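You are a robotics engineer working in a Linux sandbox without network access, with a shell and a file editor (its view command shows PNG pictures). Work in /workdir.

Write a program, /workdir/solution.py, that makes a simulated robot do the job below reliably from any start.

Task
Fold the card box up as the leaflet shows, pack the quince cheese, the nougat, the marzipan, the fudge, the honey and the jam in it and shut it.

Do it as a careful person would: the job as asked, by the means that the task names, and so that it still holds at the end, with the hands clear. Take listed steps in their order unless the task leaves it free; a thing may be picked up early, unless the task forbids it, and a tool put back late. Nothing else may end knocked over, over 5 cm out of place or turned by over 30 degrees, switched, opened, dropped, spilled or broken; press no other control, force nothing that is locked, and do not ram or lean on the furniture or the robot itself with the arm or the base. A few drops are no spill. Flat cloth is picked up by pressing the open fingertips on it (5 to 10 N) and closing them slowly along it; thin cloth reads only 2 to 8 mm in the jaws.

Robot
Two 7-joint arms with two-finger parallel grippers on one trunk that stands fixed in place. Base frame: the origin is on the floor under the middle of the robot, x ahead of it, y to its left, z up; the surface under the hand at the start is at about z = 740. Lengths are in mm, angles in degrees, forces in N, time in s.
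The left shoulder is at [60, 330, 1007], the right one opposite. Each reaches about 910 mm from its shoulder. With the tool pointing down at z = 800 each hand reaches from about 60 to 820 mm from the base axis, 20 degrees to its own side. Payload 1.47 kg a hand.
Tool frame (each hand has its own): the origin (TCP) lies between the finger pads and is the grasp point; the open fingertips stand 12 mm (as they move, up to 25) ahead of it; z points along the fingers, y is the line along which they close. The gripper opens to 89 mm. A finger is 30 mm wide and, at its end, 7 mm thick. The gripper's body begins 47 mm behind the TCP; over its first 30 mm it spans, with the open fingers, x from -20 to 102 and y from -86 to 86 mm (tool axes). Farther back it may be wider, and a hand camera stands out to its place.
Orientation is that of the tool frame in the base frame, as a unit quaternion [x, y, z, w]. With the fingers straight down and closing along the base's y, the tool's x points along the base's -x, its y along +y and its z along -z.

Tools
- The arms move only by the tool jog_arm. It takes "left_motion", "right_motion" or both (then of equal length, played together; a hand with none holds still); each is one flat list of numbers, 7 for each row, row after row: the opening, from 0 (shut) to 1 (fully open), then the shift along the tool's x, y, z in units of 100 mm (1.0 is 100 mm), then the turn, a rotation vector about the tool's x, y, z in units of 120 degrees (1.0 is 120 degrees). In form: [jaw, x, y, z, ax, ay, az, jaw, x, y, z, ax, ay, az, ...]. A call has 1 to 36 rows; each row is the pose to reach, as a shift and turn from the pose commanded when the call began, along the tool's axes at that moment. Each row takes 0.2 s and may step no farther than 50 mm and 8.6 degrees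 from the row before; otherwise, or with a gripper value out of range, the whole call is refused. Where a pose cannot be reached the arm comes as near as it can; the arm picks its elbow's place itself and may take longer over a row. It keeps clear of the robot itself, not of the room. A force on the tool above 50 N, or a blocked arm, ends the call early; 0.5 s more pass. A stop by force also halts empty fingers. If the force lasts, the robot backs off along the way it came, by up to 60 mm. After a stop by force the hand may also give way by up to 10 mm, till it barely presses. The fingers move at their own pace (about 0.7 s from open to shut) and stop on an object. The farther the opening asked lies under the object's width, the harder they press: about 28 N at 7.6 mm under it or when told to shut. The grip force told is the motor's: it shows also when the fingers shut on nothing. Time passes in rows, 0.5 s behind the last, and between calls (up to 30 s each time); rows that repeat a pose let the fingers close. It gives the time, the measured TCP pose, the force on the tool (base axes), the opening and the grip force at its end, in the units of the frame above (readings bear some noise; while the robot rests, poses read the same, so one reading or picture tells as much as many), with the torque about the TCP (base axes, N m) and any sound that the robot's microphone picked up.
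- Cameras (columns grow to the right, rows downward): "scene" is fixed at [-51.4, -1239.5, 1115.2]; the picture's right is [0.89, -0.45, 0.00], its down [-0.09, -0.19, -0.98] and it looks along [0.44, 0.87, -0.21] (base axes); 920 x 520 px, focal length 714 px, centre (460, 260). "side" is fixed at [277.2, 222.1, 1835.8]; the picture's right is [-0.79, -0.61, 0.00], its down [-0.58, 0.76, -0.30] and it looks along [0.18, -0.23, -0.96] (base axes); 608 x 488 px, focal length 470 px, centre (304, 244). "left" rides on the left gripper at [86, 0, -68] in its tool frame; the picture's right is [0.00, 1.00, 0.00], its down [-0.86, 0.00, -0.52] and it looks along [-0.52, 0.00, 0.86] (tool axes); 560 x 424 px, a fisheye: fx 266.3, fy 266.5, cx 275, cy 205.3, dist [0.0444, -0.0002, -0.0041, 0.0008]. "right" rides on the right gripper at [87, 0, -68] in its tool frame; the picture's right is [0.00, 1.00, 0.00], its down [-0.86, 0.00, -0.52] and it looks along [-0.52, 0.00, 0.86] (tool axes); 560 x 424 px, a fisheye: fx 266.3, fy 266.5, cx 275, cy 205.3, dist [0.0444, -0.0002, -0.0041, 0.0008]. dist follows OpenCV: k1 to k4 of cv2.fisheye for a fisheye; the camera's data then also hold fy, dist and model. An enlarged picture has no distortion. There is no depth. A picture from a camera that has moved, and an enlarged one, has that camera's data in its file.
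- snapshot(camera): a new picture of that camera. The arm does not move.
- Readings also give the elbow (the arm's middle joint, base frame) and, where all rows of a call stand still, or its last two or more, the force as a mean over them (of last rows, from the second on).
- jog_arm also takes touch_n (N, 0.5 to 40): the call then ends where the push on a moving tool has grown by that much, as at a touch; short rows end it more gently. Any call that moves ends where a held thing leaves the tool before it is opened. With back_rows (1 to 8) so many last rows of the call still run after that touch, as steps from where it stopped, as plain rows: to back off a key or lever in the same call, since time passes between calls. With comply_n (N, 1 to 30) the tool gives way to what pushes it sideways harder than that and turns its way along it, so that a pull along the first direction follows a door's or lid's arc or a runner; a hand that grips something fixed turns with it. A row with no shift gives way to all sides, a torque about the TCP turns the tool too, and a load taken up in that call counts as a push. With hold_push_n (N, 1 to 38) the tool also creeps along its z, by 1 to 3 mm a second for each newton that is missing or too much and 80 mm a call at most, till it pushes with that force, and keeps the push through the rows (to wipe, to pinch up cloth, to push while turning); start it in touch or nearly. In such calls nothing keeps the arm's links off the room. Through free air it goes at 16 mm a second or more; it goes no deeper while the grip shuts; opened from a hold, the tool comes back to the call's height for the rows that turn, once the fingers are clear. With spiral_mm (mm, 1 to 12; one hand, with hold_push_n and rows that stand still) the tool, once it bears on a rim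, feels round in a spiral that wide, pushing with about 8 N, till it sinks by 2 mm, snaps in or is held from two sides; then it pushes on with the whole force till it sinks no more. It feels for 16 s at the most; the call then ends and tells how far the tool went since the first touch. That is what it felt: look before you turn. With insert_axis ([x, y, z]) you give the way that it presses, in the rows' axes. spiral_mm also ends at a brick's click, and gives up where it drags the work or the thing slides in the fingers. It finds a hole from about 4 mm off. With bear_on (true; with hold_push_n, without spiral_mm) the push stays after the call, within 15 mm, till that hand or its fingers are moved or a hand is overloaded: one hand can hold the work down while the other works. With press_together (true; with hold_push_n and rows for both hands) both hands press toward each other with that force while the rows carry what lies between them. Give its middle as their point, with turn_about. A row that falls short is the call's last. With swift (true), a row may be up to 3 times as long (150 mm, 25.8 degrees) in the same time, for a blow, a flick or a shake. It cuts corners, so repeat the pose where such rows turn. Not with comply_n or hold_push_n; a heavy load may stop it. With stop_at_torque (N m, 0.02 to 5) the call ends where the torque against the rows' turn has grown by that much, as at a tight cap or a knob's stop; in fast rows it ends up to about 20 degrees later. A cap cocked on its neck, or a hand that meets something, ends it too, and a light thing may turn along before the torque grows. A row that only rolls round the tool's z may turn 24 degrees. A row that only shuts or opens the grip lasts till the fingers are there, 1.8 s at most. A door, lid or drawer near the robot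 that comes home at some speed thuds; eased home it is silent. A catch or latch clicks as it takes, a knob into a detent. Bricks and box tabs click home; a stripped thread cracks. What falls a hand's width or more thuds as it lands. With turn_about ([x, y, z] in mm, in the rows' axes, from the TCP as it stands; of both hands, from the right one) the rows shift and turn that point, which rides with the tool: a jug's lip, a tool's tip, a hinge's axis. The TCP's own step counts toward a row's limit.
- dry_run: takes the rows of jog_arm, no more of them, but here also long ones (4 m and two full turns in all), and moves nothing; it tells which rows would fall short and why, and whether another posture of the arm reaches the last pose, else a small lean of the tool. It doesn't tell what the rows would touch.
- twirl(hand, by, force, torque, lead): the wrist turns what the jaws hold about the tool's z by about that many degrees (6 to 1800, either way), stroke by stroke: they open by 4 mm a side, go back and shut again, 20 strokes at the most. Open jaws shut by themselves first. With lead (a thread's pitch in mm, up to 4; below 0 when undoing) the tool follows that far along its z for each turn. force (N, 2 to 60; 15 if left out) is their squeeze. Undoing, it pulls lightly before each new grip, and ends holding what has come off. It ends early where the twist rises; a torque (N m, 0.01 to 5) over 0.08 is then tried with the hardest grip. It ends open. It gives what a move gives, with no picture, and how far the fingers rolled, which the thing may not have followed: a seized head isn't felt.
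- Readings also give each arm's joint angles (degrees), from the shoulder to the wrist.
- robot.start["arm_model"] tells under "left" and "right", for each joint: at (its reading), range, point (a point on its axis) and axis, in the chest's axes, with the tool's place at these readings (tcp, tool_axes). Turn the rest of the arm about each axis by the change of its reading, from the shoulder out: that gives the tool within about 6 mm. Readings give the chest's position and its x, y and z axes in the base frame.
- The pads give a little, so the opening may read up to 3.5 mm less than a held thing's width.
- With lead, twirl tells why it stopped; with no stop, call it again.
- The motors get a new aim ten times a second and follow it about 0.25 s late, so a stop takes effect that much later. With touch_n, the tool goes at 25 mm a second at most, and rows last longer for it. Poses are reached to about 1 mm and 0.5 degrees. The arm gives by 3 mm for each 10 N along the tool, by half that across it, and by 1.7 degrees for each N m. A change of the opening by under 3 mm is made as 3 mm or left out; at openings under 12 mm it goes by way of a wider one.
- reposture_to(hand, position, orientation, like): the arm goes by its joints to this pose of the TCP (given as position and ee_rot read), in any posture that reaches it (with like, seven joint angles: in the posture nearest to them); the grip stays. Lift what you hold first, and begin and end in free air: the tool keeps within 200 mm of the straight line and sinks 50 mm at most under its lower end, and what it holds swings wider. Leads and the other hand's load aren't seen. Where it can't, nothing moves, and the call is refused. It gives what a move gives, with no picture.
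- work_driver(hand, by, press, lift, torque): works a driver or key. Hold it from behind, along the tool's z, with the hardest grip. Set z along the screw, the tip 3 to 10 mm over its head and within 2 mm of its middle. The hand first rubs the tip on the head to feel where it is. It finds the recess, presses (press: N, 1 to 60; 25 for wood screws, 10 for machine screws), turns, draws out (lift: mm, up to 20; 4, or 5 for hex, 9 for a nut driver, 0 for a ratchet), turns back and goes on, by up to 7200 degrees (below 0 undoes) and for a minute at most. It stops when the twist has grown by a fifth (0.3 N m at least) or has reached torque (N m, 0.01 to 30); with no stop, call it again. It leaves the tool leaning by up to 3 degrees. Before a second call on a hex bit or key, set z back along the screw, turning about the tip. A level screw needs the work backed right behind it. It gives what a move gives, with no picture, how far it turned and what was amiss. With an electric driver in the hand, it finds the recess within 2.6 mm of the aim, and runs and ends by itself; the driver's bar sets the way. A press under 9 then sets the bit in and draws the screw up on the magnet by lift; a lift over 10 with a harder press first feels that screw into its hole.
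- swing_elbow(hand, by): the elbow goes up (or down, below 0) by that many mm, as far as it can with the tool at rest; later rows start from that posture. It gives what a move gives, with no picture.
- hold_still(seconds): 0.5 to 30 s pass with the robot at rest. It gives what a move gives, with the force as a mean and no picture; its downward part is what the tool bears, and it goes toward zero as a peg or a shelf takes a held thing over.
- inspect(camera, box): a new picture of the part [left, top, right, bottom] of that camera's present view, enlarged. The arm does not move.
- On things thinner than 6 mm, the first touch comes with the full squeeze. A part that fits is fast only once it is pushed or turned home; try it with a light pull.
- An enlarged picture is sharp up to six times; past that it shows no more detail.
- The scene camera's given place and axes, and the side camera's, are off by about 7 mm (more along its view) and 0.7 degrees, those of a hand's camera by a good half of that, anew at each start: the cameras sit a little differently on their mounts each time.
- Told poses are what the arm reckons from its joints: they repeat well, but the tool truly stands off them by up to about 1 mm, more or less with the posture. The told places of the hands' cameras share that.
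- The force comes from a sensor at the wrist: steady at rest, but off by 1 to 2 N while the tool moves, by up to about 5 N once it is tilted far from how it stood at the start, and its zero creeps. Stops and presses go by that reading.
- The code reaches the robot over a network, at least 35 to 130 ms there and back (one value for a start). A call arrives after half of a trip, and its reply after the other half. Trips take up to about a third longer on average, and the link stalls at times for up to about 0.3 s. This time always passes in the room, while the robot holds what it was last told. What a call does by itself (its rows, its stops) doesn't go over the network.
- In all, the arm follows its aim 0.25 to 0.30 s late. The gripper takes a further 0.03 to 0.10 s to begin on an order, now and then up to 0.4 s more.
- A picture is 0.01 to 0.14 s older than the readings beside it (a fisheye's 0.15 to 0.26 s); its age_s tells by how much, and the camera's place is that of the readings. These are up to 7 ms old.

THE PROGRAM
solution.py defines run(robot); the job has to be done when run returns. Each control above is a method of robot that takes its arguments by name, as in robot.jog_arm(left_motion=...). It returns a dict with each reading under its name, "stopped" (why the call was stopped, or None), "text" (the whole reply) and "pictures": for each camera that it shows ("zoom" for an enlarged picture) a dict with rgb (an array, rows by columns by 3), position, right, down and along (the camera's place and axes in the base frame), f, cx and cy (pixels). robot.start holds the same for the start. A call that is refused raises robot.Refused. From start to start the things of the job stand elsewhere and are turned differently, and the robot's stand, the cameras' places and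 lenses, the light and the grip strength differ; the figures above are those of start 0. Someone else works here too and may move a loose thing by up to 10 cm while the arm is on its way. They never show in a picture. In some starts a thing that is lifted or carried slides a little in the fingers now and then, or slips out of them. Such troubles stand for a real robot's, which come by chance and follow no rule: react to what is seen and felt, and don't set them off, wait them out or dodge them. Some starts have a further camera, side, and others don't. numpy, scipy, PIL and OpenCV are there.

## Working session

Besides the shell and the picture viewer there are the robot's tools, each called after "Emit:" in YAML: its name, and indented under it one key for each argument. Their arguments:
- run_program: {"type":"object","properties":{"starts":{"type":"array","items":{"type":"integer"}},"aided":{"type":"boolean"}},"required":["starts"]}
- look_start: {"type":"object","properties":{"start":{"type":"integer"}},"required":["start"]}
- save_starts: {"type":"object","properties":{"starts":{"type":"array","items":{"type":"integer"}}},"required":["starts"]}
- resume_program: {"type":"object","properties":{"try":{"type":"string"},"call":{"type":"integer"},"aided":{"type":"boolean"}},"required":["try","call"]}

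Start 0 reads:
time_s: 0.0
left_position: [451.3, 101.9, 985.5]
left_ee_rot: [-0.001, 1.0, 0.0, 0.0]
left_ft_force: [0.0, 0.0, 0.0]
left_wrist_torque: [0.0, 0.0, 0.0]
left_gripper_width: 88.7
left_gripper_force: 0.0
left_joint angles: [29.2, -3.8, 1.0, 118.2, 0.1, 65.6, -149.7]
left_elbow: [87.8, 312.9, 1302.9]
right_position: [381.7, -261.8, 1081.6]
right_ee_rot: [0.001, 1.0, 0.0, 0.001]
right_ft_force: [0.0, 0.0, 0.0]
right_wrist_torque: [0.0, 0.0, 0.0]
right_gripper_width: 88.7
right_gripper_force: 0.1
right_joint angles: [74.0, -44.0, -40.8, 123.6, -27.1, 92.3, -138.9]
right_elbow: [45.0, -507.9, 1245.0]
chest position: [0.1, 0.2, 1007.0]
chest axes: [[1.0, 0.0, 0.0], [0.0, 1.0, 0.0], [0.0, 0.0, 1.0]]
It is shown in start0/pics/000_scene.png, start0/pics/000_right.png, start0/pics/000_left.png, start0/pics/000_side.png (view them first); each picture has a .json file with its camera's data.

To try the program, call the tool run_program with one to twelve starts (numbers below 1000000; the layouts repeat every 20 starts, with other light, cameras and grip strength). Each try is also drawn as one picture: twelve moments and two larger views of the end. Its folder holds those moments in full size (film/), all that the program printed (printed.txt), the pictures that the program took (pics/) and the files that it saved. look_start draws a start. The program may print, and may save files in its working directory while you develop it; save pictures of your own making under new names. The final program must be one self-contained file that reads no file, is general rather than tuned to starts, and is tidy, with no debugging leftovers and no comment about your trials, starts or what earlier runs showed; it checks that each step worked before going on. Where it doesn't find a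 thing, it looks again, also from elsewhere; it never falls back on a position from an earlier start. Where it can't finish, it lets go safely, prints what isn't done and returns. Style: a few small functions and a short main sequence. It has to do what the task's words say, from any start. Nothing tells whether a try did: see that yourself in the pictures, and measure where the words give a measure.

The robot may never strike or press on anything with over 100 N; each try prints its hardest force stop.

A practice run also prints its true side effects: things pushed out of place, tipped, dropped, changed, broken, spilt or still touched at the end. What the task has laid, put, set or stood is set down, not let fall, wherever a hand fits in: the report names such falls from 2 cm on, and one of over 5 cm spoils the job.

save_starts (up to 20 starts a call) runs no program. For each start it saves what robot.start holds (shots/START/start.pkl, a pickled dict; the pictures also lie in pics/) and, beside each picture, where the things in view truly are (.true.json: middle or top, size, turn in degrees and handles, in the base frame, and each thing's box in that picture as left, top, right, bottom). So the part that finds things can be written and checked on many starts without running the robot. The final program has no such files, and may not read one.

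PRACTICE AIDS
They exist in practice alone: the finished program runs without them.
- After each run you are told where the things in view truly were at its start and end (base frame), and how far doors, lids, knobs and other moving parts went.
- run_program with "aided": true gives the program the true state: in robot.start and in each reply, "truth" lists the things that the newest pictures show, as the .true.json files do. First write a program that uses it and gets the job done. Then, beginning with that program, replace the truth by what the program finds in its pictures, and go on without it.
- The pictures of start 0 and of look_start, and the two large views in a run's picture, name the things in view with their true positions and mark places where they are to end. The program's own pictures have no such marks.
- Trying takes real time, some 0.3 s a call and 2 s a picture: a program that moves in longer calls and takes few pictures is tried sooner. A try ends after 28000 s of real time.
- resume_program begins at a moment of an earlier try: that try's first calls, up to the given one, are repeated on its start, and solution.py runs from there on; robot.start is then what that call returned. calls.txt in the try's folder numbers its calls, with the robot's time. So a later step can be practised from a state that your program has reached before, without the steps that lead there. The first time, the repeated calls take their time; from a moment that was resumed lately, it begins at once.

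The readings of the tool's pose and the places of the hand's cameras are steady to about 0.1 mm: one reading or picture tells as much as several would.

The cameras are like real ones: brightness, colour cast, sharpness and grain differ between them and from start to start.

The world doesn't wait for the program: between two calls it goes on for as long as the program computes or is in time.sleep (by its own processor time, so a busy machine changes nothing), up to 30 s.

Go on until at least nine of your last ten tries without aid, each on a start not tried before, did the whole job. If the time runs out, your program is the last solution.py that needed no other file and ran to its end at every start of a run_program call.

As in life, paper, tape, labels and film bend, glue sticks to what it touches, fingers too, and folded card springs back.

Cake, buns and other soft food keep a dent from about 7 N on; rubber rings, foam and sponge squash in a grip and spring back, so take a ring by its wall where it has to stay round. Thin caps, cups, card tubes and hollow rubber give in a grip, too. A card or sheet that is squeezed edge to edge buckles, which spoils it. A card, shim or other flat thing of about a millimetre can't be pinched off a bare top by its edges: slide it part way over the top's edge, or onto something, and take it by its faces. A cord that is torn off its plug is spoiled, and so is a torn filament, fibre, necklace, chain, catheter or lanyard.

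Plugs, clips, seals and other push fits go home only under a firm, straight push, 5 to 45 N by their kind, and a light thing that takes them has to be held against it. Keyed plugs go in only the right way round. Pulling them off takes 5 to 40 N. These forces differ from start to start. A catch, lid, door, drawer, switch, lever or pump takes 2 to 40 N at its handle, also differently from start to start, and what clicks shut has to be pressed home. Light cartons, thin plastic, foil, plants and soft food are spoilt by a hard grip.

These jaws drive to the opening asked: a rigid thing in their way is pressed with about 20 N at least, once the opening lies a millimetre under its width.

```bash
cd /workdir; ls -laR . | head -50; cat start0/pics/*.json; nproc; free -g; python3 -V
```

```text
.:
total 16
drwxr-xr-x  4 agent agent 4096 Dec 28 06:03 .
drwxr-xr-x 22 root  root  4096 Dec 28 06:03 ..
drwxr-xr-x  2 agent agent 4096 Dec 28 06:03 pics
drwxr-xr-x  3 agent agent 4096 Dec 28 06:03 start0

./pics:
total 8
drwxr-xr-x 2 agent agent 4096 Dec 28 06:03 .
drwxr-xr-x 4 agent agent 4096 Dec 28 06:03 ..

./start0:
total 12
drwxr-xr-x 3 agent agent 4096 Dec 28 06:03 .
drwxr-xr-x 4 agent agent 4096 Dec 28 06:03 ..
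drwxr-xr-x 2 agent agent 4096 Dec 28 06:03 pics

./start0/pics:
total 1680
drwxr-xr-x 2 agent agent   4096 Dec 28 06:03 .
drwxr-xr-x 3 agent agent   4096 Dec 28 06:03 ..
-rw-r--r-- 1 agent agent    268 Jan  1  1970 000_left.json
-rw-r--r-- 1 agent agent 323147 Jan  1  1970 000_left.png
-rw-r--r-- 1 agent agent    271 Jan  1  1970 000_right.json
-rw-r--r-- 1 agent agent 324762 Jan  1  1970 000_right.png
-rw-r--r-- 1 agent agent    197 Jan  1  1970 000_scene.json
-rw-r--r-- 1 agent agent 622784 Jan  1  1970 000_scene.png
-rw-r--r-- 1 agent agent    197 Jan  1  1970 000_side.json
-rw-r--r-- 1 agent agent 416453 Jan  1  1970 000_side.png
{"position": [365.4, 101.1, 1052.0], "right": [-0.0012, 1.0, -0.003], "down": [0.855, 0.0025, 0.5185], "along": [0.5185, -0.002, -0.855], "f": 266.3, "cx": 275.0, "cy": 205.3, "fy": 266.5, "dist": [0.0444, -0.0002, -0.0041, 0.0008], "model": "fisheye", "age_s": 0.224}{"position": [294.5, -262.8, 1149.0], "right": [0.002, 1.0, -0.0036], "down": [0.8542, 0.0002, 0.5199], "along": [0.5199, -0.0041, -0.8542], "f": 266.3, "cx": 275.0, "cy": 205.3, "fy": 266.5, "dist": [0.0444, -0.0002, -0.0041, 0.0008], "model": "fisheye", "age_s": 0.223}{"position": [-51.4, -1239.5, 1115.2], "right": [0.8935, -0.4491, 0.0], "down": [-0.0938, -0.1866, -0.978], "along": [0.4392, 0.8738, -0.2088], "f": 714.3, "cx": 460.0, "cy": 260.0, "age_s": 0.114}{"position": [277.2, 222.1, 1835.8], "right": [-0.7914, -0.6114, 0.0], "down": [-0.5841, 0.7561, -0.2952], "along": [0.1805, -0.2336, -0.9554], "f": 470.2, "cx": 304.0, "cy": 244.0, "age_s": 0.115}2
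               total        used        free      shared  buff/cache   available
Mem:               3           0           3           0           0           3
Swap:              0           0           0
Python 3.13.15
```

View /workdir/start0/pics/000_scene.png

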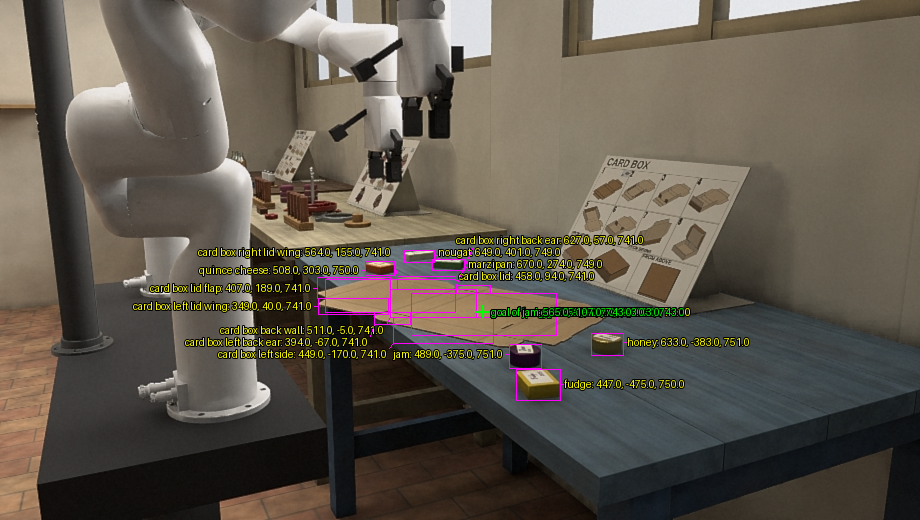

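View /workdir/start0/pics/000_right.png

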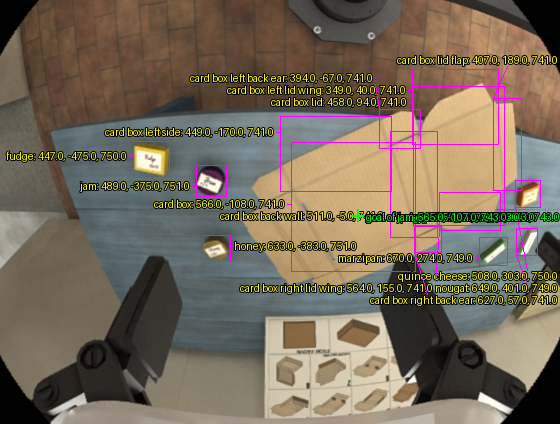

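View /workdir/start0/pics/000_left.png

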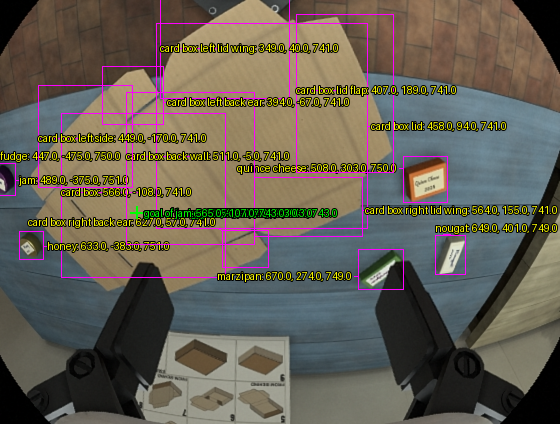

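View /workdir/start0/pics/000_side.png

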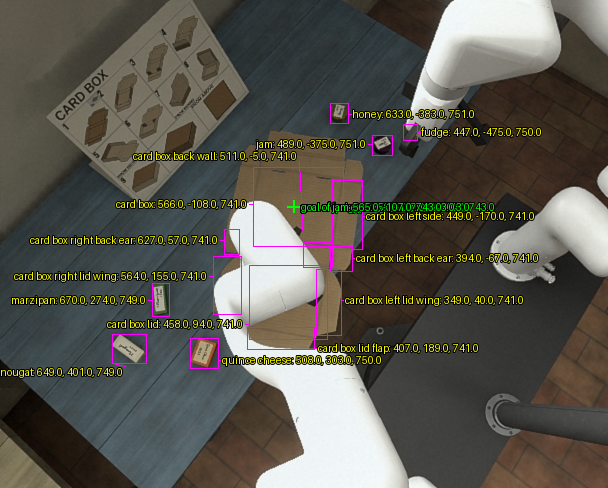

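Emit:
save_starts:
  starts: [0,1,2,3,4,5,6,7,8,9,10,11,12,13,14,15,16,17,18,19]

```text
shots/0: start.pkl, pics/000_scene.true.json, pics/000_right.true.json, pics/000_left.true.json, pics/000_side.true.json
shots/1: start.pkl, pics/000_scene.true.json, pics/000_right.true.json, pics/000_left.true.json, pics/000_side.true.json
shots/2: start.pkl, pics/000_scene.true.json, pics/000_right.true.json, pics/000_left.true.json, pics/000_side.true.json
shots/3: start.pkl, pics/000_scene.true.json, pics/000_right.true.json, pics/000_left.true.json, pics/000_side.true.json
shots/4: start.pkl, pics/000_scene.true.json, pics/000_right.true.json, pics/000_left.true.json, pics/000_side.true.json
shots/5: start.pkl, pics/000_scene.true.json, pics/000_right.true.json, pics/000_left.true.json, pics/000_side.true.json
shots/6: start.pkl, pics/000_scene.true.json, pics/000_right.true.json, pics/000_left.true.json, pics/000_side.true.json
shots/7: start.pkl, pics/000_scene.true.json, pics/000_right.true.json, pics/000_left.true.json, pics/000_side.true.json
shots/8: start.pkl, pics/000_scene.true.json, pics/000_right.true.json, pics/000_left.true.json, pics/000_side.true.json
shots/9: start.pkl, pics/000_scene.true.json, pics/000_right.true.json, pics/000_left.true.json, pics/000_side.true.json
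shots/10: start.pkl, pics/000_scene.true.json, pics/000_right.true.json, pics/000_left.true.json, pics/000_side.true.json
shots/11: start.pkl, pics/000_scene.true.json, pics/000_right.true.json, pics/000_left.true.json, pics/000_side.true.json
shots/12: start.pkl, pics/000_scene.true.json, pics/000_right.true.json, pics/000_left.true.json, pics/000_side.true.json
shots/13: start.pkl, pics/000_scene.true.json, pics/000_right.true.json, pics/000_left.true.json, pics/000_side.true.json
shots/14: start.pkl, pics/000_scene.true.json, pics/000_right.true.json, pics/000_left.true.json, pics/000_side.true.json
shots/15: start.pkl, pics/000_scene.true.json, pics/000_right.true.json, pics/000_left.true.json, pics/000_side.true.json
shots/16: start.pkl, pics/000_scene.true.json, pics/000_right.true.json, pics/000_left.true.json, pics/000_side.true.json
shots/17: start.pkl, pics/000_scene.true.json, pics/000_right.true.json, pics/000_left.true.json, pics/000_side.true.json
shots/18: start.pkl, pics/000_scene.true.json, pics/000_right.true.json, pics/000_left.true.json, pics/000_side.true.json
shots/19: start.pkl, pics/000_scene.true.json, pics/000_right.true.json, pics/000_left.true.json, pics/000_side.true.json
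```

```bash
cd /workdir; ls shots/0 shots/0/pics; cat shots/0/pics/000_side.true.json; python3 -c "
import pickle
d=pickle.load(open('shots/0/start.pkl','rb'))
for k,v in d.items():
    if k=='pictures':
        for c,p in v.items(): print(c,{a:(b if a!='rgb' else b.shape) for a,b in p.items()})
    else: print(k,v)
"; pip list 2>/dev/null
```

```text
shots/0:
pics
start.pkl

shots/0/pics:
000_left.json
000_left.png
000_left.true.json
000_right.json
000_right.png
000_right.true.json
000_scene.json
000_scene.png
000_scene.true.json
000_side.json
000_side.png
000_side.true.json
{"time_s": 0.0, "things": [{"name": "card box", "centre": [566.0, -108.0, 741.0], "size": [213.0, 183.0, 3.0], "yaw": 28.0, "tilt": 0, "foot_top_z": [740.0, 743.0], "box": [253, 167, 343, 246]}, {"name": "quince cheese", "centre": [508.0, 303.0, 750.0], "size": [56.0, 44.0, 20.0], "yaw": 110.0, "tilt": 0, "foot_top_z": [740.0, 760.0], "box": [190, 338, 218, 368]}, {"name": "card box inside", "top": [565.0, -107.0, 743.0], "size": [186.0, 146.0], "yaw": 28.0}, {"name": "nougat", "centre": [649.0, 401.0, 749.0], "size": [30.0, 72.0, 18.0], "yaw": -86.0, "tilt": 0, "foot_top_z": [740.0, 758.0], "box": [112, 334, 146, 363]}, {"name": "marzipan", "centre": [670.0, 274.0, 749.0], "size": [30.0, 72.0, 18.0], "yaw": -132.0, "tilt": 0, "foot_top_z": [740.0, 758.0], "box": [152, 283, 169, 316]}, {"name": "fudge", "centre": [447.0, -475.0, 750.0], "size": [56.0, 44.0, 20.0], "yaw": 77.0, "tilt": 0, "foot_top_z": [740.0, 760.0], "box": [403, 124, 417, 140]}, {"name": "honey", "centre": [633.0, -383.0, 751.0], "size": [48.0, 48.0, 22.0], "yaw": 114.0, "tilt": 0, "foot_top_z": [740.0, 762.0], "box": [330, 103, 348, 123]}, {"name": "jam", "centre": [489.0, -375.0, 751.0], "size": [48.0, 48.0, 22.0], "yaw": 64.0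, "tilt": 0, "foot_top_z": [740.0, 762.0], "box": [372, 135, 392, 155]}, {"name": "card box lid", "centre": [458.0, 94.0, 741.0], "moves": "turns", "axis": [0.88, 0.47, 0.0], "pivot": [499.0, 18.0, 741.0], "now": -0.0, "shut_open": [90.0, 0.0], "box": [249, 265, 327, 339]}, {"name": "card box lid flap", "centre": [407.0, 189.0, 741.0], "handles": [[401.0, 201.0, 741.0]], "moves": "turns", "axis": [0.88, 0.47, 0.0], "pivot": [417.0, 170.0, 741.0], "now": 0.0, "shut_open": [90.0, 0.0], "box": [247, 327, 314, 349]}, {"name": "card box left lid wing", "centre": [349.0, 40.0, 741.0], "handles": [[330.0, 43.0, 741.0]], "moves": "turns", "axis": [-0.47, 0.88, 0.0], "pivot": [368.0, 46.0, 741.0], "now": 0.0, "shut_open": [90.0, 0.0], "box": [316, 269, 341, 335]}, {"name": "card box back wall", "centre": [511.0, -5.0, 741.0], "moves": "turns", "axis": [0.88, 0.47, 0.0], "pivot": [523.0, -27.0, 741.0], "now": -0.0, "shut_open": [90.0, 0.0], "box": [303, 242, 332, 267]}, {"name": "card box right lid wing", "centre": [564.0, 155.0, 741.0], "handles": [[571.0, 172.0, 741.0]], "moves": "turns", "axis": [0.47, -0.88, 0.0], "pivot": [548.0, 142.0, 741.0], "now": 0.0, "shut_open": [90.0, 0.0], "box": [213, 256, 241, 314]}, {"name": "card box left back ear", "centre": [394.0, -67.0, 741.0], "handles": [[393.0, -43.0, 741.0]], "moves": "turns", "axis": [0.88, 0.47, 0.0], "pivot": [407.0, -93.0, 741.0], "now": 0.0, "shut_open": [90.0, 0.0], "box": [330, 246, 352, 271]}, {"name": "card box right back ear", "centre": [627.0, 57.0, 741.0], "handles": [[613.0, 74.0, 741.0]], "moves": "turns", "axis": [0.88, 0.47, 0.0], "pivot": [641.0, 32.0, 741.0], "now": 0.0, "shut_open": [90.0, 0.0], "box": [224, 229, 239, 254]}, {"name": "card box left side", "centre": [449.0, -170.0, 741.0], "moves": "turns",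 "axis": [-0.47, 0.88, 0.0], "pivot": [472.0, -158.0, 741.0], "now": 0.0, "shut_open": [90.0, 0.0], "box": [332, 180, 362, 249]}]}stopped None
text time_s: 0.0
left_position: [451.3, 101.9, 985.5]
left_ee_rot: [-0.001, 1.0, 0.0, 0.0]
left_ft_force: [0.0, 0.0, 0.0]
left_wrist_torque: [0.0, 0.0, 0.0]
left_gripper_width: 88.7
left_gripper_force: 0.0
left_joint angles: [29.2, -3.8, 1.0, 118.2, 0.1, 65.6, -149.7]
left_elbow: [87.8, 312.9, 1302.9]
right_position: [381.7, -261.8, 1081.6]
right_ee_rot: [0.001, 1.0, 0.0, 0.001]
right_ft_force: [0.0, 0.0, 0.0]
right_wrist_torque: [0.0, 0.0, 0.0]
right_gripper_width: 88.7
right_gripper_force: 0.1
right_joint angles: [74.0, -44.0, -40.8, 123.6, -27.1, 92.3, -138.9]
right_elbow: [45.0, -507.9, 1245.0]
chest position: [0.1, 0.2, 1007.0]
chest axes: [[1.0, 0.0, 0.0], [0.0, 1.0, 0.0], [0.0, 0.0, 1.0]]
time_s 0.0
left_position [451.3, 101.9, 985.5]
left_ee_rot [-0.001, 1.0, 0.0, 0.0]
left_ft_force [0.0, 0.0, 0.0]
left_wrist_torque [0.0, 0.0, 0.0]
left_gripper_width 88.7
left_gripper_force 0.0
left_joint angles [29.2, -3.8, 1.0, 118.2, 0.1, 65.6, -149.7]
left_elbow [87.8, 312.9, 1302.9]
right_position [381.7, -261.8, 1081.6]
right_ee_rot [0.001, 1.0, 0.0, 0.001]
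right_ft_force [0.0, 0.0, 0.0]
right_wrist_torque [0.0, 0.0, 0.0]
right_gripper_width 88.7
right_gripper_force 0.1
right_joint angles [74.0, -44.0, -40.8, 123.6, -27.1, 92.3, -138.9]
right_elbow [45.0, -507.9, 1245.0]
chest position [0.1, 0.2, 1007.0]
chest axes [[1.0, 0.0, 0.0], [0.0, 1.0, 0.0], [0.0, 0.0, 1.0]]
scene {'position': array([  -51.4, -1239.5,  1115.2]), 'right': array([ 0.8935, -0.4491,  0.    ]), 'down': array([-0.0938, -0.1866, -0.978 ]), 'along': array([ 0.4392,  0.8738, -0.2088]), 'f': 714.3, 'cx': 460.0, 'cy': 260.0, 'age_s': 0.114, 'rgb': (520, 920, 3)}
right {'position': array([ 294.5, -262.8, 1149. ]), 'right': array([ 0.002 ,  1.    , -0.0036]), 'down': array([8.542e-01, 2.000e-04, 5.199e-01]), 'along': array([ 0.5199, -0.0041, -0.8542]), 'f': 266.3, 'cx': 275.0, 'cy': 205.3, 'fy': 266.5, 'dist': array([ 0.0444, -0.0002, -0.0041,  0.0008]), 'model': 'fisheye', 'age_s': 0.223, 'rgb': (424, 560, 3)}
left {'position': array([ 365.4,  101.1, 1052. ]), 'right': array([-0.0012,  1.    , -0.003 ]), 'down': array([0.855 , 0.0025, 0.5185]), 'along': array([ 0.5185, -0.002 , -0.855 ]), 'f': 266.3, 'cx': 275.0, 'cy': 205.3, 'fy': 266.5, 'dist': array([ 0.0444, -0.0002, -0.0041,  0.0008]), 'model': 'fisheye', 'age_s': 0.224, 'rgb': (424, 560, 3)}
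side {'position': array([ 277.2,  222.1, 1835.8]), 'right': array([-0.7914, -0.6114,  0.    ]), 'down': array([-0.5841,  0.7561, -0.2952]), 'along': array([ 0.1805, -0.2336, -0.9554]), 'f': 470.2, 'cx': 304.0, 'cy': 244.0, 'age_s': 0.115, 'rgb': (488, 608, 3)}
arm_model {'left': {'at': [29.16, -3.83, 1.04, 118.16, 0.08, 65.64, -149.73], 'range': [[-175.0, 175.0], [-116.0, 118.0], [-175.0, 175.0], [-3.0, 181.0], [-175.0, 175.0], [-95.0, 178.0], [-175.0, 175.0]], 'point': [[60.0, 330.0, 0.0], [60.0, 330.0, 0.0], [42.9, 339.5, 292.3], [88.2, 313.2, 295.9], [385.6, 140.2, 225.4], [385.6, 140.2, 225.4], [451.3, 102.0, 128.4]], 'axis': [[0.0, 0.0, -1.0], [0.4873, 0.8733, 0.0], [0.0583, -0.0326, -0.9978], [0.503, 0.8643, 0.0012], [-0.7878, 0.4579, 0.412], [0.5025, 0.8646, -0.0001], [-0.0004, 0.0003, 1.0]], 'slides': [False, False, False, False, False, False, False], 'tcp': [451.3, 102.0, -21.4], 'tool_axes': [[-1.0, -0.002, -0.0004], [-0.002, 1.0, -0.0003], [0.0004, -0.0003, -1.0]]}, 'right': {'at': [73.99, -44.04, -40.76, 123.56, -27.13, 92.3, -138.93], 'range': [[-175.0, 175.0], [-116.0, 118.0], [-175.0, 175.0], [-3.0, 181.0], [-175.0, 175.0], [-95.0, 178.0], [-175.0, 175.0]], 'point': [[60.0, -330.0, 0.0], [60.0, -330.0, 0.0], [3.8, -525.8, 210.6], [44.7, -507.7, 238.3], [323.9, -311.7, 321.4], [323.9, -311.7, 321.4], [381.5, -261.9, 224.5]], 'axis': [[0.0, 0.0, 1.0], [-0.9612, 0.2758, 0.0], [-0.1917, -0.6682, 0.7189], [-0.5986, 0.6601, 0.4539], [0.7542, 0.6554, 0.0414], [-0.6559, 0.7548, -0.0019], [0.0023, -0.0006, -1.0]], 'slides': [False, False, False, False, False, False, False], 'tcp': [381.8, -262.0, 74.7], 'tool_axes': [[-1.0, 0.0014, -0.0023], [0.0014, 1.0, -0.0006], [0.0023, -0.0006, -1.0]]}}
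```

```bash
cd /workdir; python3 -c "
import json,glob,pickle
for s in range(20):
    th={}
    for f in sorted(glob.glob(f'shots/{s}/pics/*.true.json')):
        for t in json.load(open(f))['things']: th[t['name']]=t
    d=pickle.load(open(f'shots/{s}/start.pkl','rb'))
    print('==',s,list(d['pictures']),d['left_position'],d['right_position'],d['chest position'])
    for n,t in th.items():
        if 'size' in t: print('   ',n,t.get('centre',t.get('top')),t['size'],t['yaw'])
    print('   ',[n for n,t in th.items() if 'size' not in t])
"; python3 -c "
import numpy,scipy,cv2,PIL; print(numpy.__version__,scipy.__version__,cv2.__version__,PIL.__version__)
import importlib
for m in ['matplotlib','mujoco','torch','sklearn','skimage','numba']:
    try: importlib.import_module(m); print(m,'ok')
    except Exception as e: print(m,'no')
"
```

```text
== 0 ['scene', 'right', 'left', 'side'] [451.3, 101.9, 985.5] [381.7, -261.8, 1081.6] [0.1, 0.2, 1007.0]
    card box [566.0, -108.0, 741.0] [213.0, 183.0, 3.0] 28.0
    quince cheese [508.0, 303.0, 750.0] [56.0, 44.0, 20.0] 110.0
    card box inside [565.0, -107.0, 743.0] [186.0, 146.0] 28.0
    nougat [649.0, 401.0, 749.0] [30.0, 72.0, 18.0] -86.0
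    marzipan [670.0, 274.0, 749.0] [30.0, 72.0, 18.0] -132.0
    fudge [447.0, -475.0, 750.0] [56.0, 44.0, 20.0] 77.0
    honey [633.0, -383.0, 751.0] [48.0, 48.0, 22.0] 114.0
    jam [489.0, -375.0, 751.0] [48.0, 48.0, 22.0] 64.0
    ['card box lid', 'card box lid flap', 'card box left lid wing', 'card box back wall', 'card box right lid wing', 'card box left back ear', 'card box right back ear', 'card box left side']
== 1 ['scene', 'right', 'left', 'side'] [455.6, 81.3, 973.1] [416.4, -333.9, 1015.2] [-0.0, -0.1, 1007.0]
    card box [432.0, -59.0, 741.0] [213.0, 183.0, 3.0] -3.0
    quince cheese [472.0, 401.0, 750.0] [56.0, 44.0, 20.0] 131.0
    card box inside [432.0, -58.0, 743.0] [186.0, 146.0] -3.0
    nougat [265.0, 110.0, 749.0] [30.0, 72.0, 18.0] -8.0
    marzipan [678.0, 191.0, 749.0] [30.0, 72.0, 18.0] -89.0
    fudge [345.0, -472.0, 750.0] [56.0, 44.0, 20.0] 120.0
    honey [339.0, -341.0, 751.0] [48.0, 48.0, 22.0] -175.0
    jam [498.0, -430.0, 751.0] [48.0, 48.0, 22.0] -40.0
    ['card box back wall', 'card box lid', 'card box right back ear', 'card box right lid wing', 'card box left back ear', 'card box left lid wing', 'card box inner wall', 'card box right side']
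== 2 ['scene', 'right', 'left', 'side'] [429.6, 171.6, 1013.7] [496.3, -270.2, 979.1] [-0.0, 0.1, 1006.9]
    card box [510.0, -69.0, 741.0] [213.0, 183.0, 3.0] 15.0
    quince cheese [429.0, 369.0, 750.0] [56.0, 44.0, 20.0] -123.0
    card box inside [509.0, -68.0, 743.0] [186.0, 146.0] 15.0
    nougat [565.0, 368.0, 749.0] [30.0, 72.0, 18.0] 92.0
    marzipan [627.0, 270.0, 749.0] [30.0, 72.0, 18.0] -1.0
    fudge [400.0, -345.0, 750.0] [56.0, 44.0, 20.0] -82.0
    honey [742.0, -269.0, 751.0] [48.0, 48.0, 22.0] -52.0
    jam [534.0, -356.0, 751.0] [48.0, 48.0, 22.0] -4.0
    ['card box inner wall', 'card box wall top', 'card box front wall', 'card box left front ear', 'card box lid', 'card box lid flap', 'card box left lid wing', 'card box back wall']
== 3 ['scene', 'right', 'left', 'side'] [473.5, 247.2, 1010.2] [437.3, -151.4, 1061.9] [0.0, 0.0, 1006.9]
    card box [413.0, 46.0, 741.0] [213.0, 183.0, 3.0] 16.0
    quince cheese [435.0, 457.0, 750.0] [56.0, 44.0, 20.0] 11.0
    card box inside [413.0, 47.0, 743.0] [186.0, 146.0] 16.0
    nougat [324.0, 459.0, 749.0] [30.0, 72.0, 18.0] -148.0
    marzipan [567.0, 424.0, 749.0] [30.0, 72.0, 18.0] 69.0
    fudge [319.0, -278.0, 750.0] [56.0, 44.0, 20.0] -174.0
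    honey [462.0, -315.0, 751.0] [48.0, 48.0, 22.0] 126.0
    jam [548.0, -261.0, 751.0] [48.0, 48.0, 22.0] -87.0
    leaflet [702.0, 118.0, 873.0] [420.0, 193.0, 265.0] -91.0
    ['card box right lid wing', 'card box right back ear', 'card box lid', 'card box back wall', 'card box right side', 'card box inner wall', 'card box wall top']
== 4 ['scene', 'right', 'left', 'side'] [385.0, 70.6, 1067.7] [376.2, -330.7, 1077.1] [-0.1, 0.0, 1006.9]
    card box [466.0, -213.0, 741.0] [213.0, 183.0, 3.0] 21.0
    quince cheese [538.0, 416.0, 750.0] [56.0, 44.0, 20.0] 67.0
    card box inside [465.0, -211.0, 743.0] [186.0, 146.0] 21.0
    nougat [376.0, 282.0, 749.0] [30.0, 72.0, 18.0] -29.0
    marzipan [634.0, 63.0, 749.0] [30.0, 72.0, 18.0] -160.0
    fudge [372.0, -470.0, 750.0] [56.0, 44.0, 20.0] 27.0
    honey [481.0, -515.0, 751.0] [48.0, 48.0, 22.0] 162.0
    jam [586.0, -492.0, 751.0] [48.0, 48.0, 22.0] -115.0
    ['card box lid flap', 'card box lid', 'card box left front ear', 'card box left side', 'card box right lid wing', 'card box front wall', 'card box left lid wing', 'card box wall top']
== 5 ['scene', 'right', 'left', 'side'] [404.5, 224.4, 1054.2] [435.5, -156.5, 1057.5] [0.1, -0.1, 1007.0]
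    card box [450.0, 12.0, 741.0] [213.0, 183.0, 3.0] 14.0
    quince cheese [478.0, 502.0, 750.0] [56.0, 44.0, 20.0] -139.0
    card box inside [450.0, 14.0, 743.0] [186.0, 146.0] 14.0
    nougat [647.0, 376.0, 749.0] [30.0, 72.0, 18.0] -75.0
    marzipan [287.0, 434.0, 749.0] [30.0, 72.0, 18.0] 157.0
    fudge [286.0, -250.0, 750.0] [56.0, 44.0, 20.0] 86.0
    honey [523.0, -245.0, 751.0] [48.0, 48.0, 22.0] 121.0
    jam [352.0, -273.0, 751.0] [48.0, 48.0, 22.0] -8.0
    ['card box lid', 'card box wall top', 'card box inner wall', 'card box front wall', 'card box back wall', 'card box left front ear', 'card box right lid wing', 'card box lid flap']
== 6 ['scene', 'right', 'left', 'side'] [430.7, 167.8, 1003.2] [430.9, -169.1, 1018.9] [-0.1, 0.3, 1006.9]
    card box [516.0, -27.0, 741.0] [213.0, 183.0, 3.0] -3.0
    quince cheese [394.0, 348.0, 750.0] [56.0, 44.0, 20.0] 93.0
    card box inside [517.0, -25.0, 743.0] [186.0, 146.0] -3.0
    nougat [577.0, 388.0, 749.0] [30.0, 72.0, 18.0] 53.0
    marzipan [466.0, 450.0, 749.0] [30.0, 72.0, 18.0] 59.0
    fudge [608.0, -274.0, 750.0] [56.0, 44.0, 20.0] 93.0
    honey [642.0, -428.0, 751.0] [48.0, 48.0, 22.0] 145.0
    jam [441.0, -488.0, 751.0] [48.0, 48.0, 22.0] 16.0
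    ['card box left lid wing', 'card box left back ear', 'card box lid', 'card box left front ear', 'card box wall top', 'card box back wall', 'card box inner wall', 'card box front wall']
== 7 ['scene', 'right', 'left', 'side'] [429.5, 251.0, 1007.0] [443.1, -134.9, 1013.8] [0.1, 0.0, 1007.0]
    card box [411.0, -52.0, 741.0] [213.0, 183.0, 3.0] -8.0
    quince cheese [295.0, 506.0, 750.0] [56.0, 44.0, 20.0] -124.0
    card box inside [411.0, -50.0, 743.0] [186.0, 146.0] -8.0
    nougat [461.0, 490.0, 749.0] [30.0, 72.0, 18.0] -170.0
    marzipan [502.0, 400.0, 749.0] [30.0, 72.0, 18.0] -53.0
    fudge [283.0, -290.0, 750.0] [56.0, 44.0, 20.0] 90.0
    honey [613.0, -118.0, 751.0] [48.0, 48.0, 22.0] -36.0
    jam [386.0, -316.0, 751.0] [48.0, 48.0, 22.0] -168.0
    ['card box lid flap', 'card box lid', 'card box front wall', 'card box wall top', 'card box right front ear', 'card box left lid wing', 'card box inner wall', 'card box right side']
== 8 ['scene', 'right', 'left', 'side'] [428.6, 173.8, 1021.1] [487.7, -217.6, 1000.2] [0.1, -0.2, 1006.9]
    card box [421.0, -38.0, 741.0] [213.0, 183.0, 3.0] 2.0
    quince cheese [587.0, 447.0, 750.0] [56.0, 44.0, 20.0] -105.0
    card box inside [421.0, -36.0, 743.0] [186.0, 146.0] 2.0
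    nougat [616.0, 122.0, 749.0] [30.0, 72.0, 18.0] -125.0
    marzipan [631.0, 286.0, 749.0] [30.0, 72.0, 18.0] 97.0
    fudge [466.0, -391.0, 750.0] [56.0, 44.0, 20.0] 60.0
    honey [392.0, -335.0, 751.0] [48.0, 48.0, 22.0] -176.0
    jam [588.0, -306.0, 751.0] [48.0, 48.0, 22.0] 172.0
    ['card box inner wall', 'card box wall top', 'card box front wall', 'card box right front ear', 'card box lid', 'card box back wall', 'card box right lid wing', 'card box lid flap']
== 9 ['scene', 'right', 'left', 'side'] [386.0, 255.2, 1066.0] [383.8, -79.5, 1060.1] [0.0, 0.2, 1007.0]
    card box [516.0, 112.0, 741.0] [213.0, 183.0, 3.0] -16.0
    quince cheese [638.0, 530.0, 750.0] [56.0, 44.0, 20.0] -63.0
    card box inside [517.0, 113.0, 743.0] [186.0, 146.0] -16.0
    nougat [773.0, 389.0, 749.0] [30.0, 72.0, 18.0] 51.0
    marzipan [375.0, 366.0, 749.0] [30.0, 72.0, 18.0] 43.0
    fudge [544.0, -312.0, 750.0] [56.0, 44.0, 20.0] -159.0
    honey [524.0, -183.0, 751.0] [48.0, 48.0, 22.0] 148.0
    jam [613.0, -179.0, 751.0] [48.0, 48.0, 22.0] -178.0
    ['card box left back ear', 'card box inner wall', 'card box wall top', 'card box left front ear', 'card box left side', 'card box front wall', 'card box left lid wing', 'card box back wall']
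== 10 ['scene', 'right', 'left', 'side'] [464.4, 331.4, 1011.4] [449.4, -111.7, 997.6] [-0.0, 0.1, 1007.2]
    card box [588.0, 40.0, 741.0] [213.0, 183.0, 3.0] -1.0
    quince cheese [803.0, 413.0, 750.0] [56.0, 44.0, 20.0] 116.0
    card box inside [588.0, 41.0, 743.0] [186.0, 146.0] -1.0
    nougat [600.0, 450.0, 749.0] [30.0, 72.0, 18.0] -59.0
    marzipan [413.0, 550.0, 749.0] [30.0, 72.0, 18.0] 13.0
    fudge [434.0, -211.0, 750.0] [56.0, 44.0, 20.0] -40.0
    honey [472.0, -385.0, 751.0] [48.0, 48.0, 22.0] -117.0
    jam [553.0, -275.0, 751.0] [48.0, 48.0, 22.0] 88.0
    ['card box left front ear', 'card box left lid wing', 'card box wall top', 'card box inner wall', 'card box front wall', 'card box left side', 'card box lid flap', 'card box lid']
== 11 ['scene', 'right', 'left', 'side'] [411.6, 211.7, 1060.6] [433.4, -162.7, 1053.2] [-0.1, 0.1, 1007.1]
    card box [422.0, 18.0, 741.0] [213.0, 183.0, 3.0] -1.0
    quince cheese [314.0, 449.0, 750.0] [56.0, 44.0, 20.0] 50.0
    card box inside [422.0, 19.0, 743.0] [186.0, 146.0] -1.0
    nougat [455.0, 439.0, 749.0] [30.0, 72.0, 18.0] 58.0
    marzipan [617.0, 451.0, 749.0] [30.0, 72.0, 18.0] -80.0
    fudge [296.0, -303.0, 750.0] [56.0, 44.0, 20.0] 82.0
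    honey [452.0, -295.0, 751.0] [48.0, 48.0, 22.0] 9.0
    jam [675.0, -236.0, 751.0] [48.0, 48.0, 22.0] -145.0
    ['card box inner wall', 'card box wall top', 'card box front wall', 'card box lid', 'card box back wall', 'card box right front ear', 'card box left lid wing', 'card box right lid wing']
== 12 ['scene', 'right', 'left', 'side'] [460.6, 209.2, 1030.2] [408.3, -218.4, 1070.1] [0.1, 0.1, 1006.9]
    card box [454.0, -89.0, 741.0] [213.0, 183.0, 3.0] 3.0
    quince cheese [453.0, 378.0, 750.0] [56.0, 44.0, 20.0] 92.0
    card box inside [454.0, -88.0, 743.0] [186.0, 146.0] 3.0
    nougat [586.0, 395.0, 749.0] [30.0, 72.0, 18.0] -114.0
    marzipan [321.0, 329.0, 749.0] [30.0, 72.0, 18.0] 149.0
    fudge [345.0, -466.0, 750.0] [56.0, 44.0, 20.0] 64.0
    honey [506.0, -345.0, 751.0] [48.0, 48.0, 22.0] 87.0
    jam [404.0, -340.0, 751.0] [48.0, 48.0, 22.0] 59.0
    ['card box lid flap', 'card box lid', 'card box right lid wing', 'card box left lid wing', 'card box front wall', 'card box wall top', 'card box inner wall', 'card box left front ear']
== 13 ['scene', 'right', 'left', 'side'] [436.0, 153.5, 1031.5] [439.6, -143.5, 1064.5] [0.1, 0.1, 1006.9]
    card box [417.0, -41.0, 741.0] [213.0, 183.0, 3.0] 8.0
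    quince cheese [563.0, 275.0, 750.0] [56.0, 44.0, 20.0] 8.0
    card box inside [417.0, -39.0, 743.0] [186.0, 146.0] 8.0
    nougat [300.0, 452.0, 749.0] [30.0, 72.0, 18.0] -23.0
    marzipan [524.0, 400.0, 749.0] [30.0, 72.0, 18.0] -74.0
    fudge [677.0, -348.0, 750.0] [56.0, 44.0, 20.0] -68.0
    honey [372.0, -359.0, 751.0] [48.0, 48.0, 22.0] -144.0
    jam [594.0, -268.0, 751.0] [48.0, 48.0, 22.0] 70.0
    ['card box lid', 'card box back wall', 'card box right lid wing', 'card box right back ear', 'card box front wall', 'card box wall top', 'card box lid flap', 'card box inner wall']
== 14 ['scene', 'right', 'left', 'side'] [450.4, 106.5, 982.7] [395.5, -305.5, 1081.5] [-0.2, -0.0, 1007.0]
    card box [432.0, -94.0, 741.0] [213.0, 183.0, 3.0] 13.0
    quince cheese [470.0, 324.0, 750.0] [56.0, 44.0, 20.0] -19.0
    card box inside [432.0, -92.0, 743.0] [186.0, 146.0] 13.0
    nougat [338.0, 384.0, 749.0] [30.0, 72.0, 18.0] -29.0
    marzipan [631.0, 206.0, 749.0] [30.0, 72.0, 18.0] 59.0
    fudge [317.0, -425.0, 750.0] [56.0, 44.0, 20.0] 26.0
    honey [446.0, -573.0, 751.0] [48.0, 48.0, 22.0] -129.0
    jam [541.0, -505.0, 751.0] [48.0, 48.0, 22.0] 76.0
    ['card box right lid wing', 'card box lid', 'card box back wall', 'card box right back ear', 'card box lid flap', 'card box left lid wing', 'card box right side', 'card box left back ear']
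== 15 ['scene', 'right', 'left', 'side'] [438.6, 147.5, 1017.9] [440.3, -230.4, 1056.8] [-0.1, 0.0, 1007.0]
    card box [449.0, -31.0, 741.0] [213.0, 183.0, 3.0] 27.0
    quince cheese [394.0, 385.0, 750.0] [56.0, 44.0, 20.0] -39.0
    card box inside [449.0, -29.0, 743.0] [186.0, 146.0] 27.0
    nougat [633.0, 298.0, 749.0] [30.0, 72.0, 18.0] -1.0
    marzipan [645.0, 45.0, 749.0] [30.0, 72.0, 18.0] 27.0
    fudge [544.0, -414.0, 750.0] [56.0, 44.0, 20.0] 51.0
    honey [373.0, -487.0, 751.0] [48.0, 48.0, 22.0] -94.0
    jam [686.0, -271.0, 751.0] [48.0, 48.0, 22.0] -165.0
    ['card box right back ear', 'card box back wall', 'card box right lid wing', 'card box lid', 'card box left front ear', 'card box right side', 'card box inner wall', 'card box wall top']
== 16 ['scene', 'right', 'left', 'side'] [434.6, 160.5, 1066.6] [437.8, -220.1, 1047.4] [0.0, 0.1, 1007.1]
    card box [523.0, -107.0, 741.0] [213.0, 183.0, 3.0] 6.0
    quince cheese [755.0, 218.0, 750.0] [56.0, 44.0, 20.0] -86.0
    card box inside [523.0, -105.0, 743.0] [186.0, 146.0] 6.0
    nougat [393.0, 361.0, 749.0] [30.0, 72.0, 18.0] 132.0
    marzipan [504.0, 400.0, 749.0] [30.0, 72.0, 18.0] 144.0
    fudge [411.0, -488.0, 750.0] [56.0, 44.0, 20.0] 74.0
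    honey [470.0, -367.0, 751.0] [48.0, 48.0, 22.0] -79.0
    jam [570.0, -417.0, 751.0] [48.0, 48.0, 22.0] 9.0
    ['card box left front ear', 'card box front wall', 'card box wall top', 'card box left side', 'card box inner wall', 'card box lid', 'card box left lid wing', 'card box lid flap']
== 17 ['scene', 'right', 'left', 'side'] [499.5, 314.3, 1024.1] [428.3, -176.9, 1052.1] [0.1, 0.1, 1007.0]
    card box [497.0, 35.0, 741.0] [213.0, 183.0, 3.0] -14.0
    quince cheese [337.0, 368.0, 750.0] [56.0, 44.0, 20.0] -48.0
    card box inside [497.0, 37.0, 743.0] [186.0, 146.0] -14.0
    nougat [651.0, 445.0, 749.0] [30.0, 72.0, 18.0] 43.0
    marzipan [486.0, 482.0, 749.0] [30.0, 72.0, 18.0] -48.0
    fudge [359.0, -212.0, 750.0] [56.0, 44.0, 20.0] -156.0
    honey [520.0, -393.0, 751.0] [48.0, 48.0, 22.0] 90.0
    jam [608.0, -340.0, 751.0] [48.0, 48.0, 22.0] -62.0
    ['card box left lid wing', 'card box lid', 'card box lid flap', 'card box inner wall', 'card box wall top', 'card box front wall', 'card box back wall', 'card box left back ear']
== 18 ['scene', 'right', 'left', 'side'] [383.9, 77.1, 1056.1] [380.9, -262.2, 1068.7] [-0.1, 0.1, 1006.9]
    card box [370.0, -184.0, 741.0] [213.0, 183.0, 3.0] 6.0
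    quince cheese [352.0, 354.0, 750.0] [56.0, 44.0, 20.0] -180.0
    card box inside [370.0, -183.0, 743.0] [186.0, 146.0] 6.0
    nougat [293.0, 295.0, 749.0] [30.0, 72.0, 18.0] -99.0
    marzipan [463.0, 258.0, 749.0] [30.0, 72.0, 18.0] 67.0
    fudge [259.0, -434.0, 750.0] [56.0, 44.0, 20.0] 31.0
    honey [555.0, -362.0, 751.0] [48.0, 48.0, 22.0] 21.0
    jam [414.0, -471.0, 751.0] [48.0, 48.0, 22.0] -158.0
    ['card box lid', 'card box right lid wing', 'card box lid flap', 'card box front wall', 'card box wall top', 'card box inner wall', 'card box back wall', 'card box right front ear']
== 19 ['scene', 'right', 'left', 'side'] [447.4, 117.8, 1022.4] [413.3, -208.3, 1065.1] [0.2, -0.1, 1006.7]
    card box [609.0, -163.0, 741.0] [213.0, 183.0, 3.0] 35.0
    quince cheese [497.0, 241.0, 750.0] [56.0, 44.0, 20.0] -143.0
    card box inside [608.0, -161.0, 743.0] [186.0, 146.0] 35.0
    nougat [557.0, 365.0, 749.0] [30.0, 72.0, 18.0] 151.0
    marzipan [719.0, 207.0, 749.0] [30.0, 72.0, 18.0] -9.0
    fudge [425.0, -330.0, 750.0] [56.0, 44.0, 20.0] -88.0
    honey [744.0, -416.0, 751.0] [48.0, 48.0, 22.0] -162.0
    jam [553.0, -427.0, 751.0] [48.0, 48.0, 22.0] 103.0
    ['card box lid flap', 'card box lid', 'card box right lid wing', 'card box left back ear', 'card box left lid wing', 'card box left side', 'card box back wall', 'card box right back ear']
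2.3.5 1.16.1 4.12.0 12.3.0
matplotlib no
mujoco ok
torch no
sklearn no
skimage no
numba no
```

```bash
cd /workdir; mkdir -p tmp; python3 -c "
import cv2,numpy as np
for cam in ['side','scene','left','right']:
  ims=[cv2.imread(f'shots/{s}/pics/000_{cam}.png') for s in range(20)]
  ims=[cv2.resize(i,(480,int(480*i.shape[0]/i.shape[1])),interpolation=cv2.INTER_AREA) for i in ims]
  h=max(i.shape[0] for i in ims)
  ims=[cv2.copyMakeBorder(i,0,h-i.shape[0],0,0,0) for i in ims]
  for s,i in enumerate(ims): cv2.putText(i,str(s),(5,25),0,0.9,(0,255,255),2)
  cv2.imwrite(f'tmp/all_{cam}.png',np.vstack([np.hstack(ims[r*4:r*4+4]) for r in range(5)]))
"
```

```text
(no output)
```

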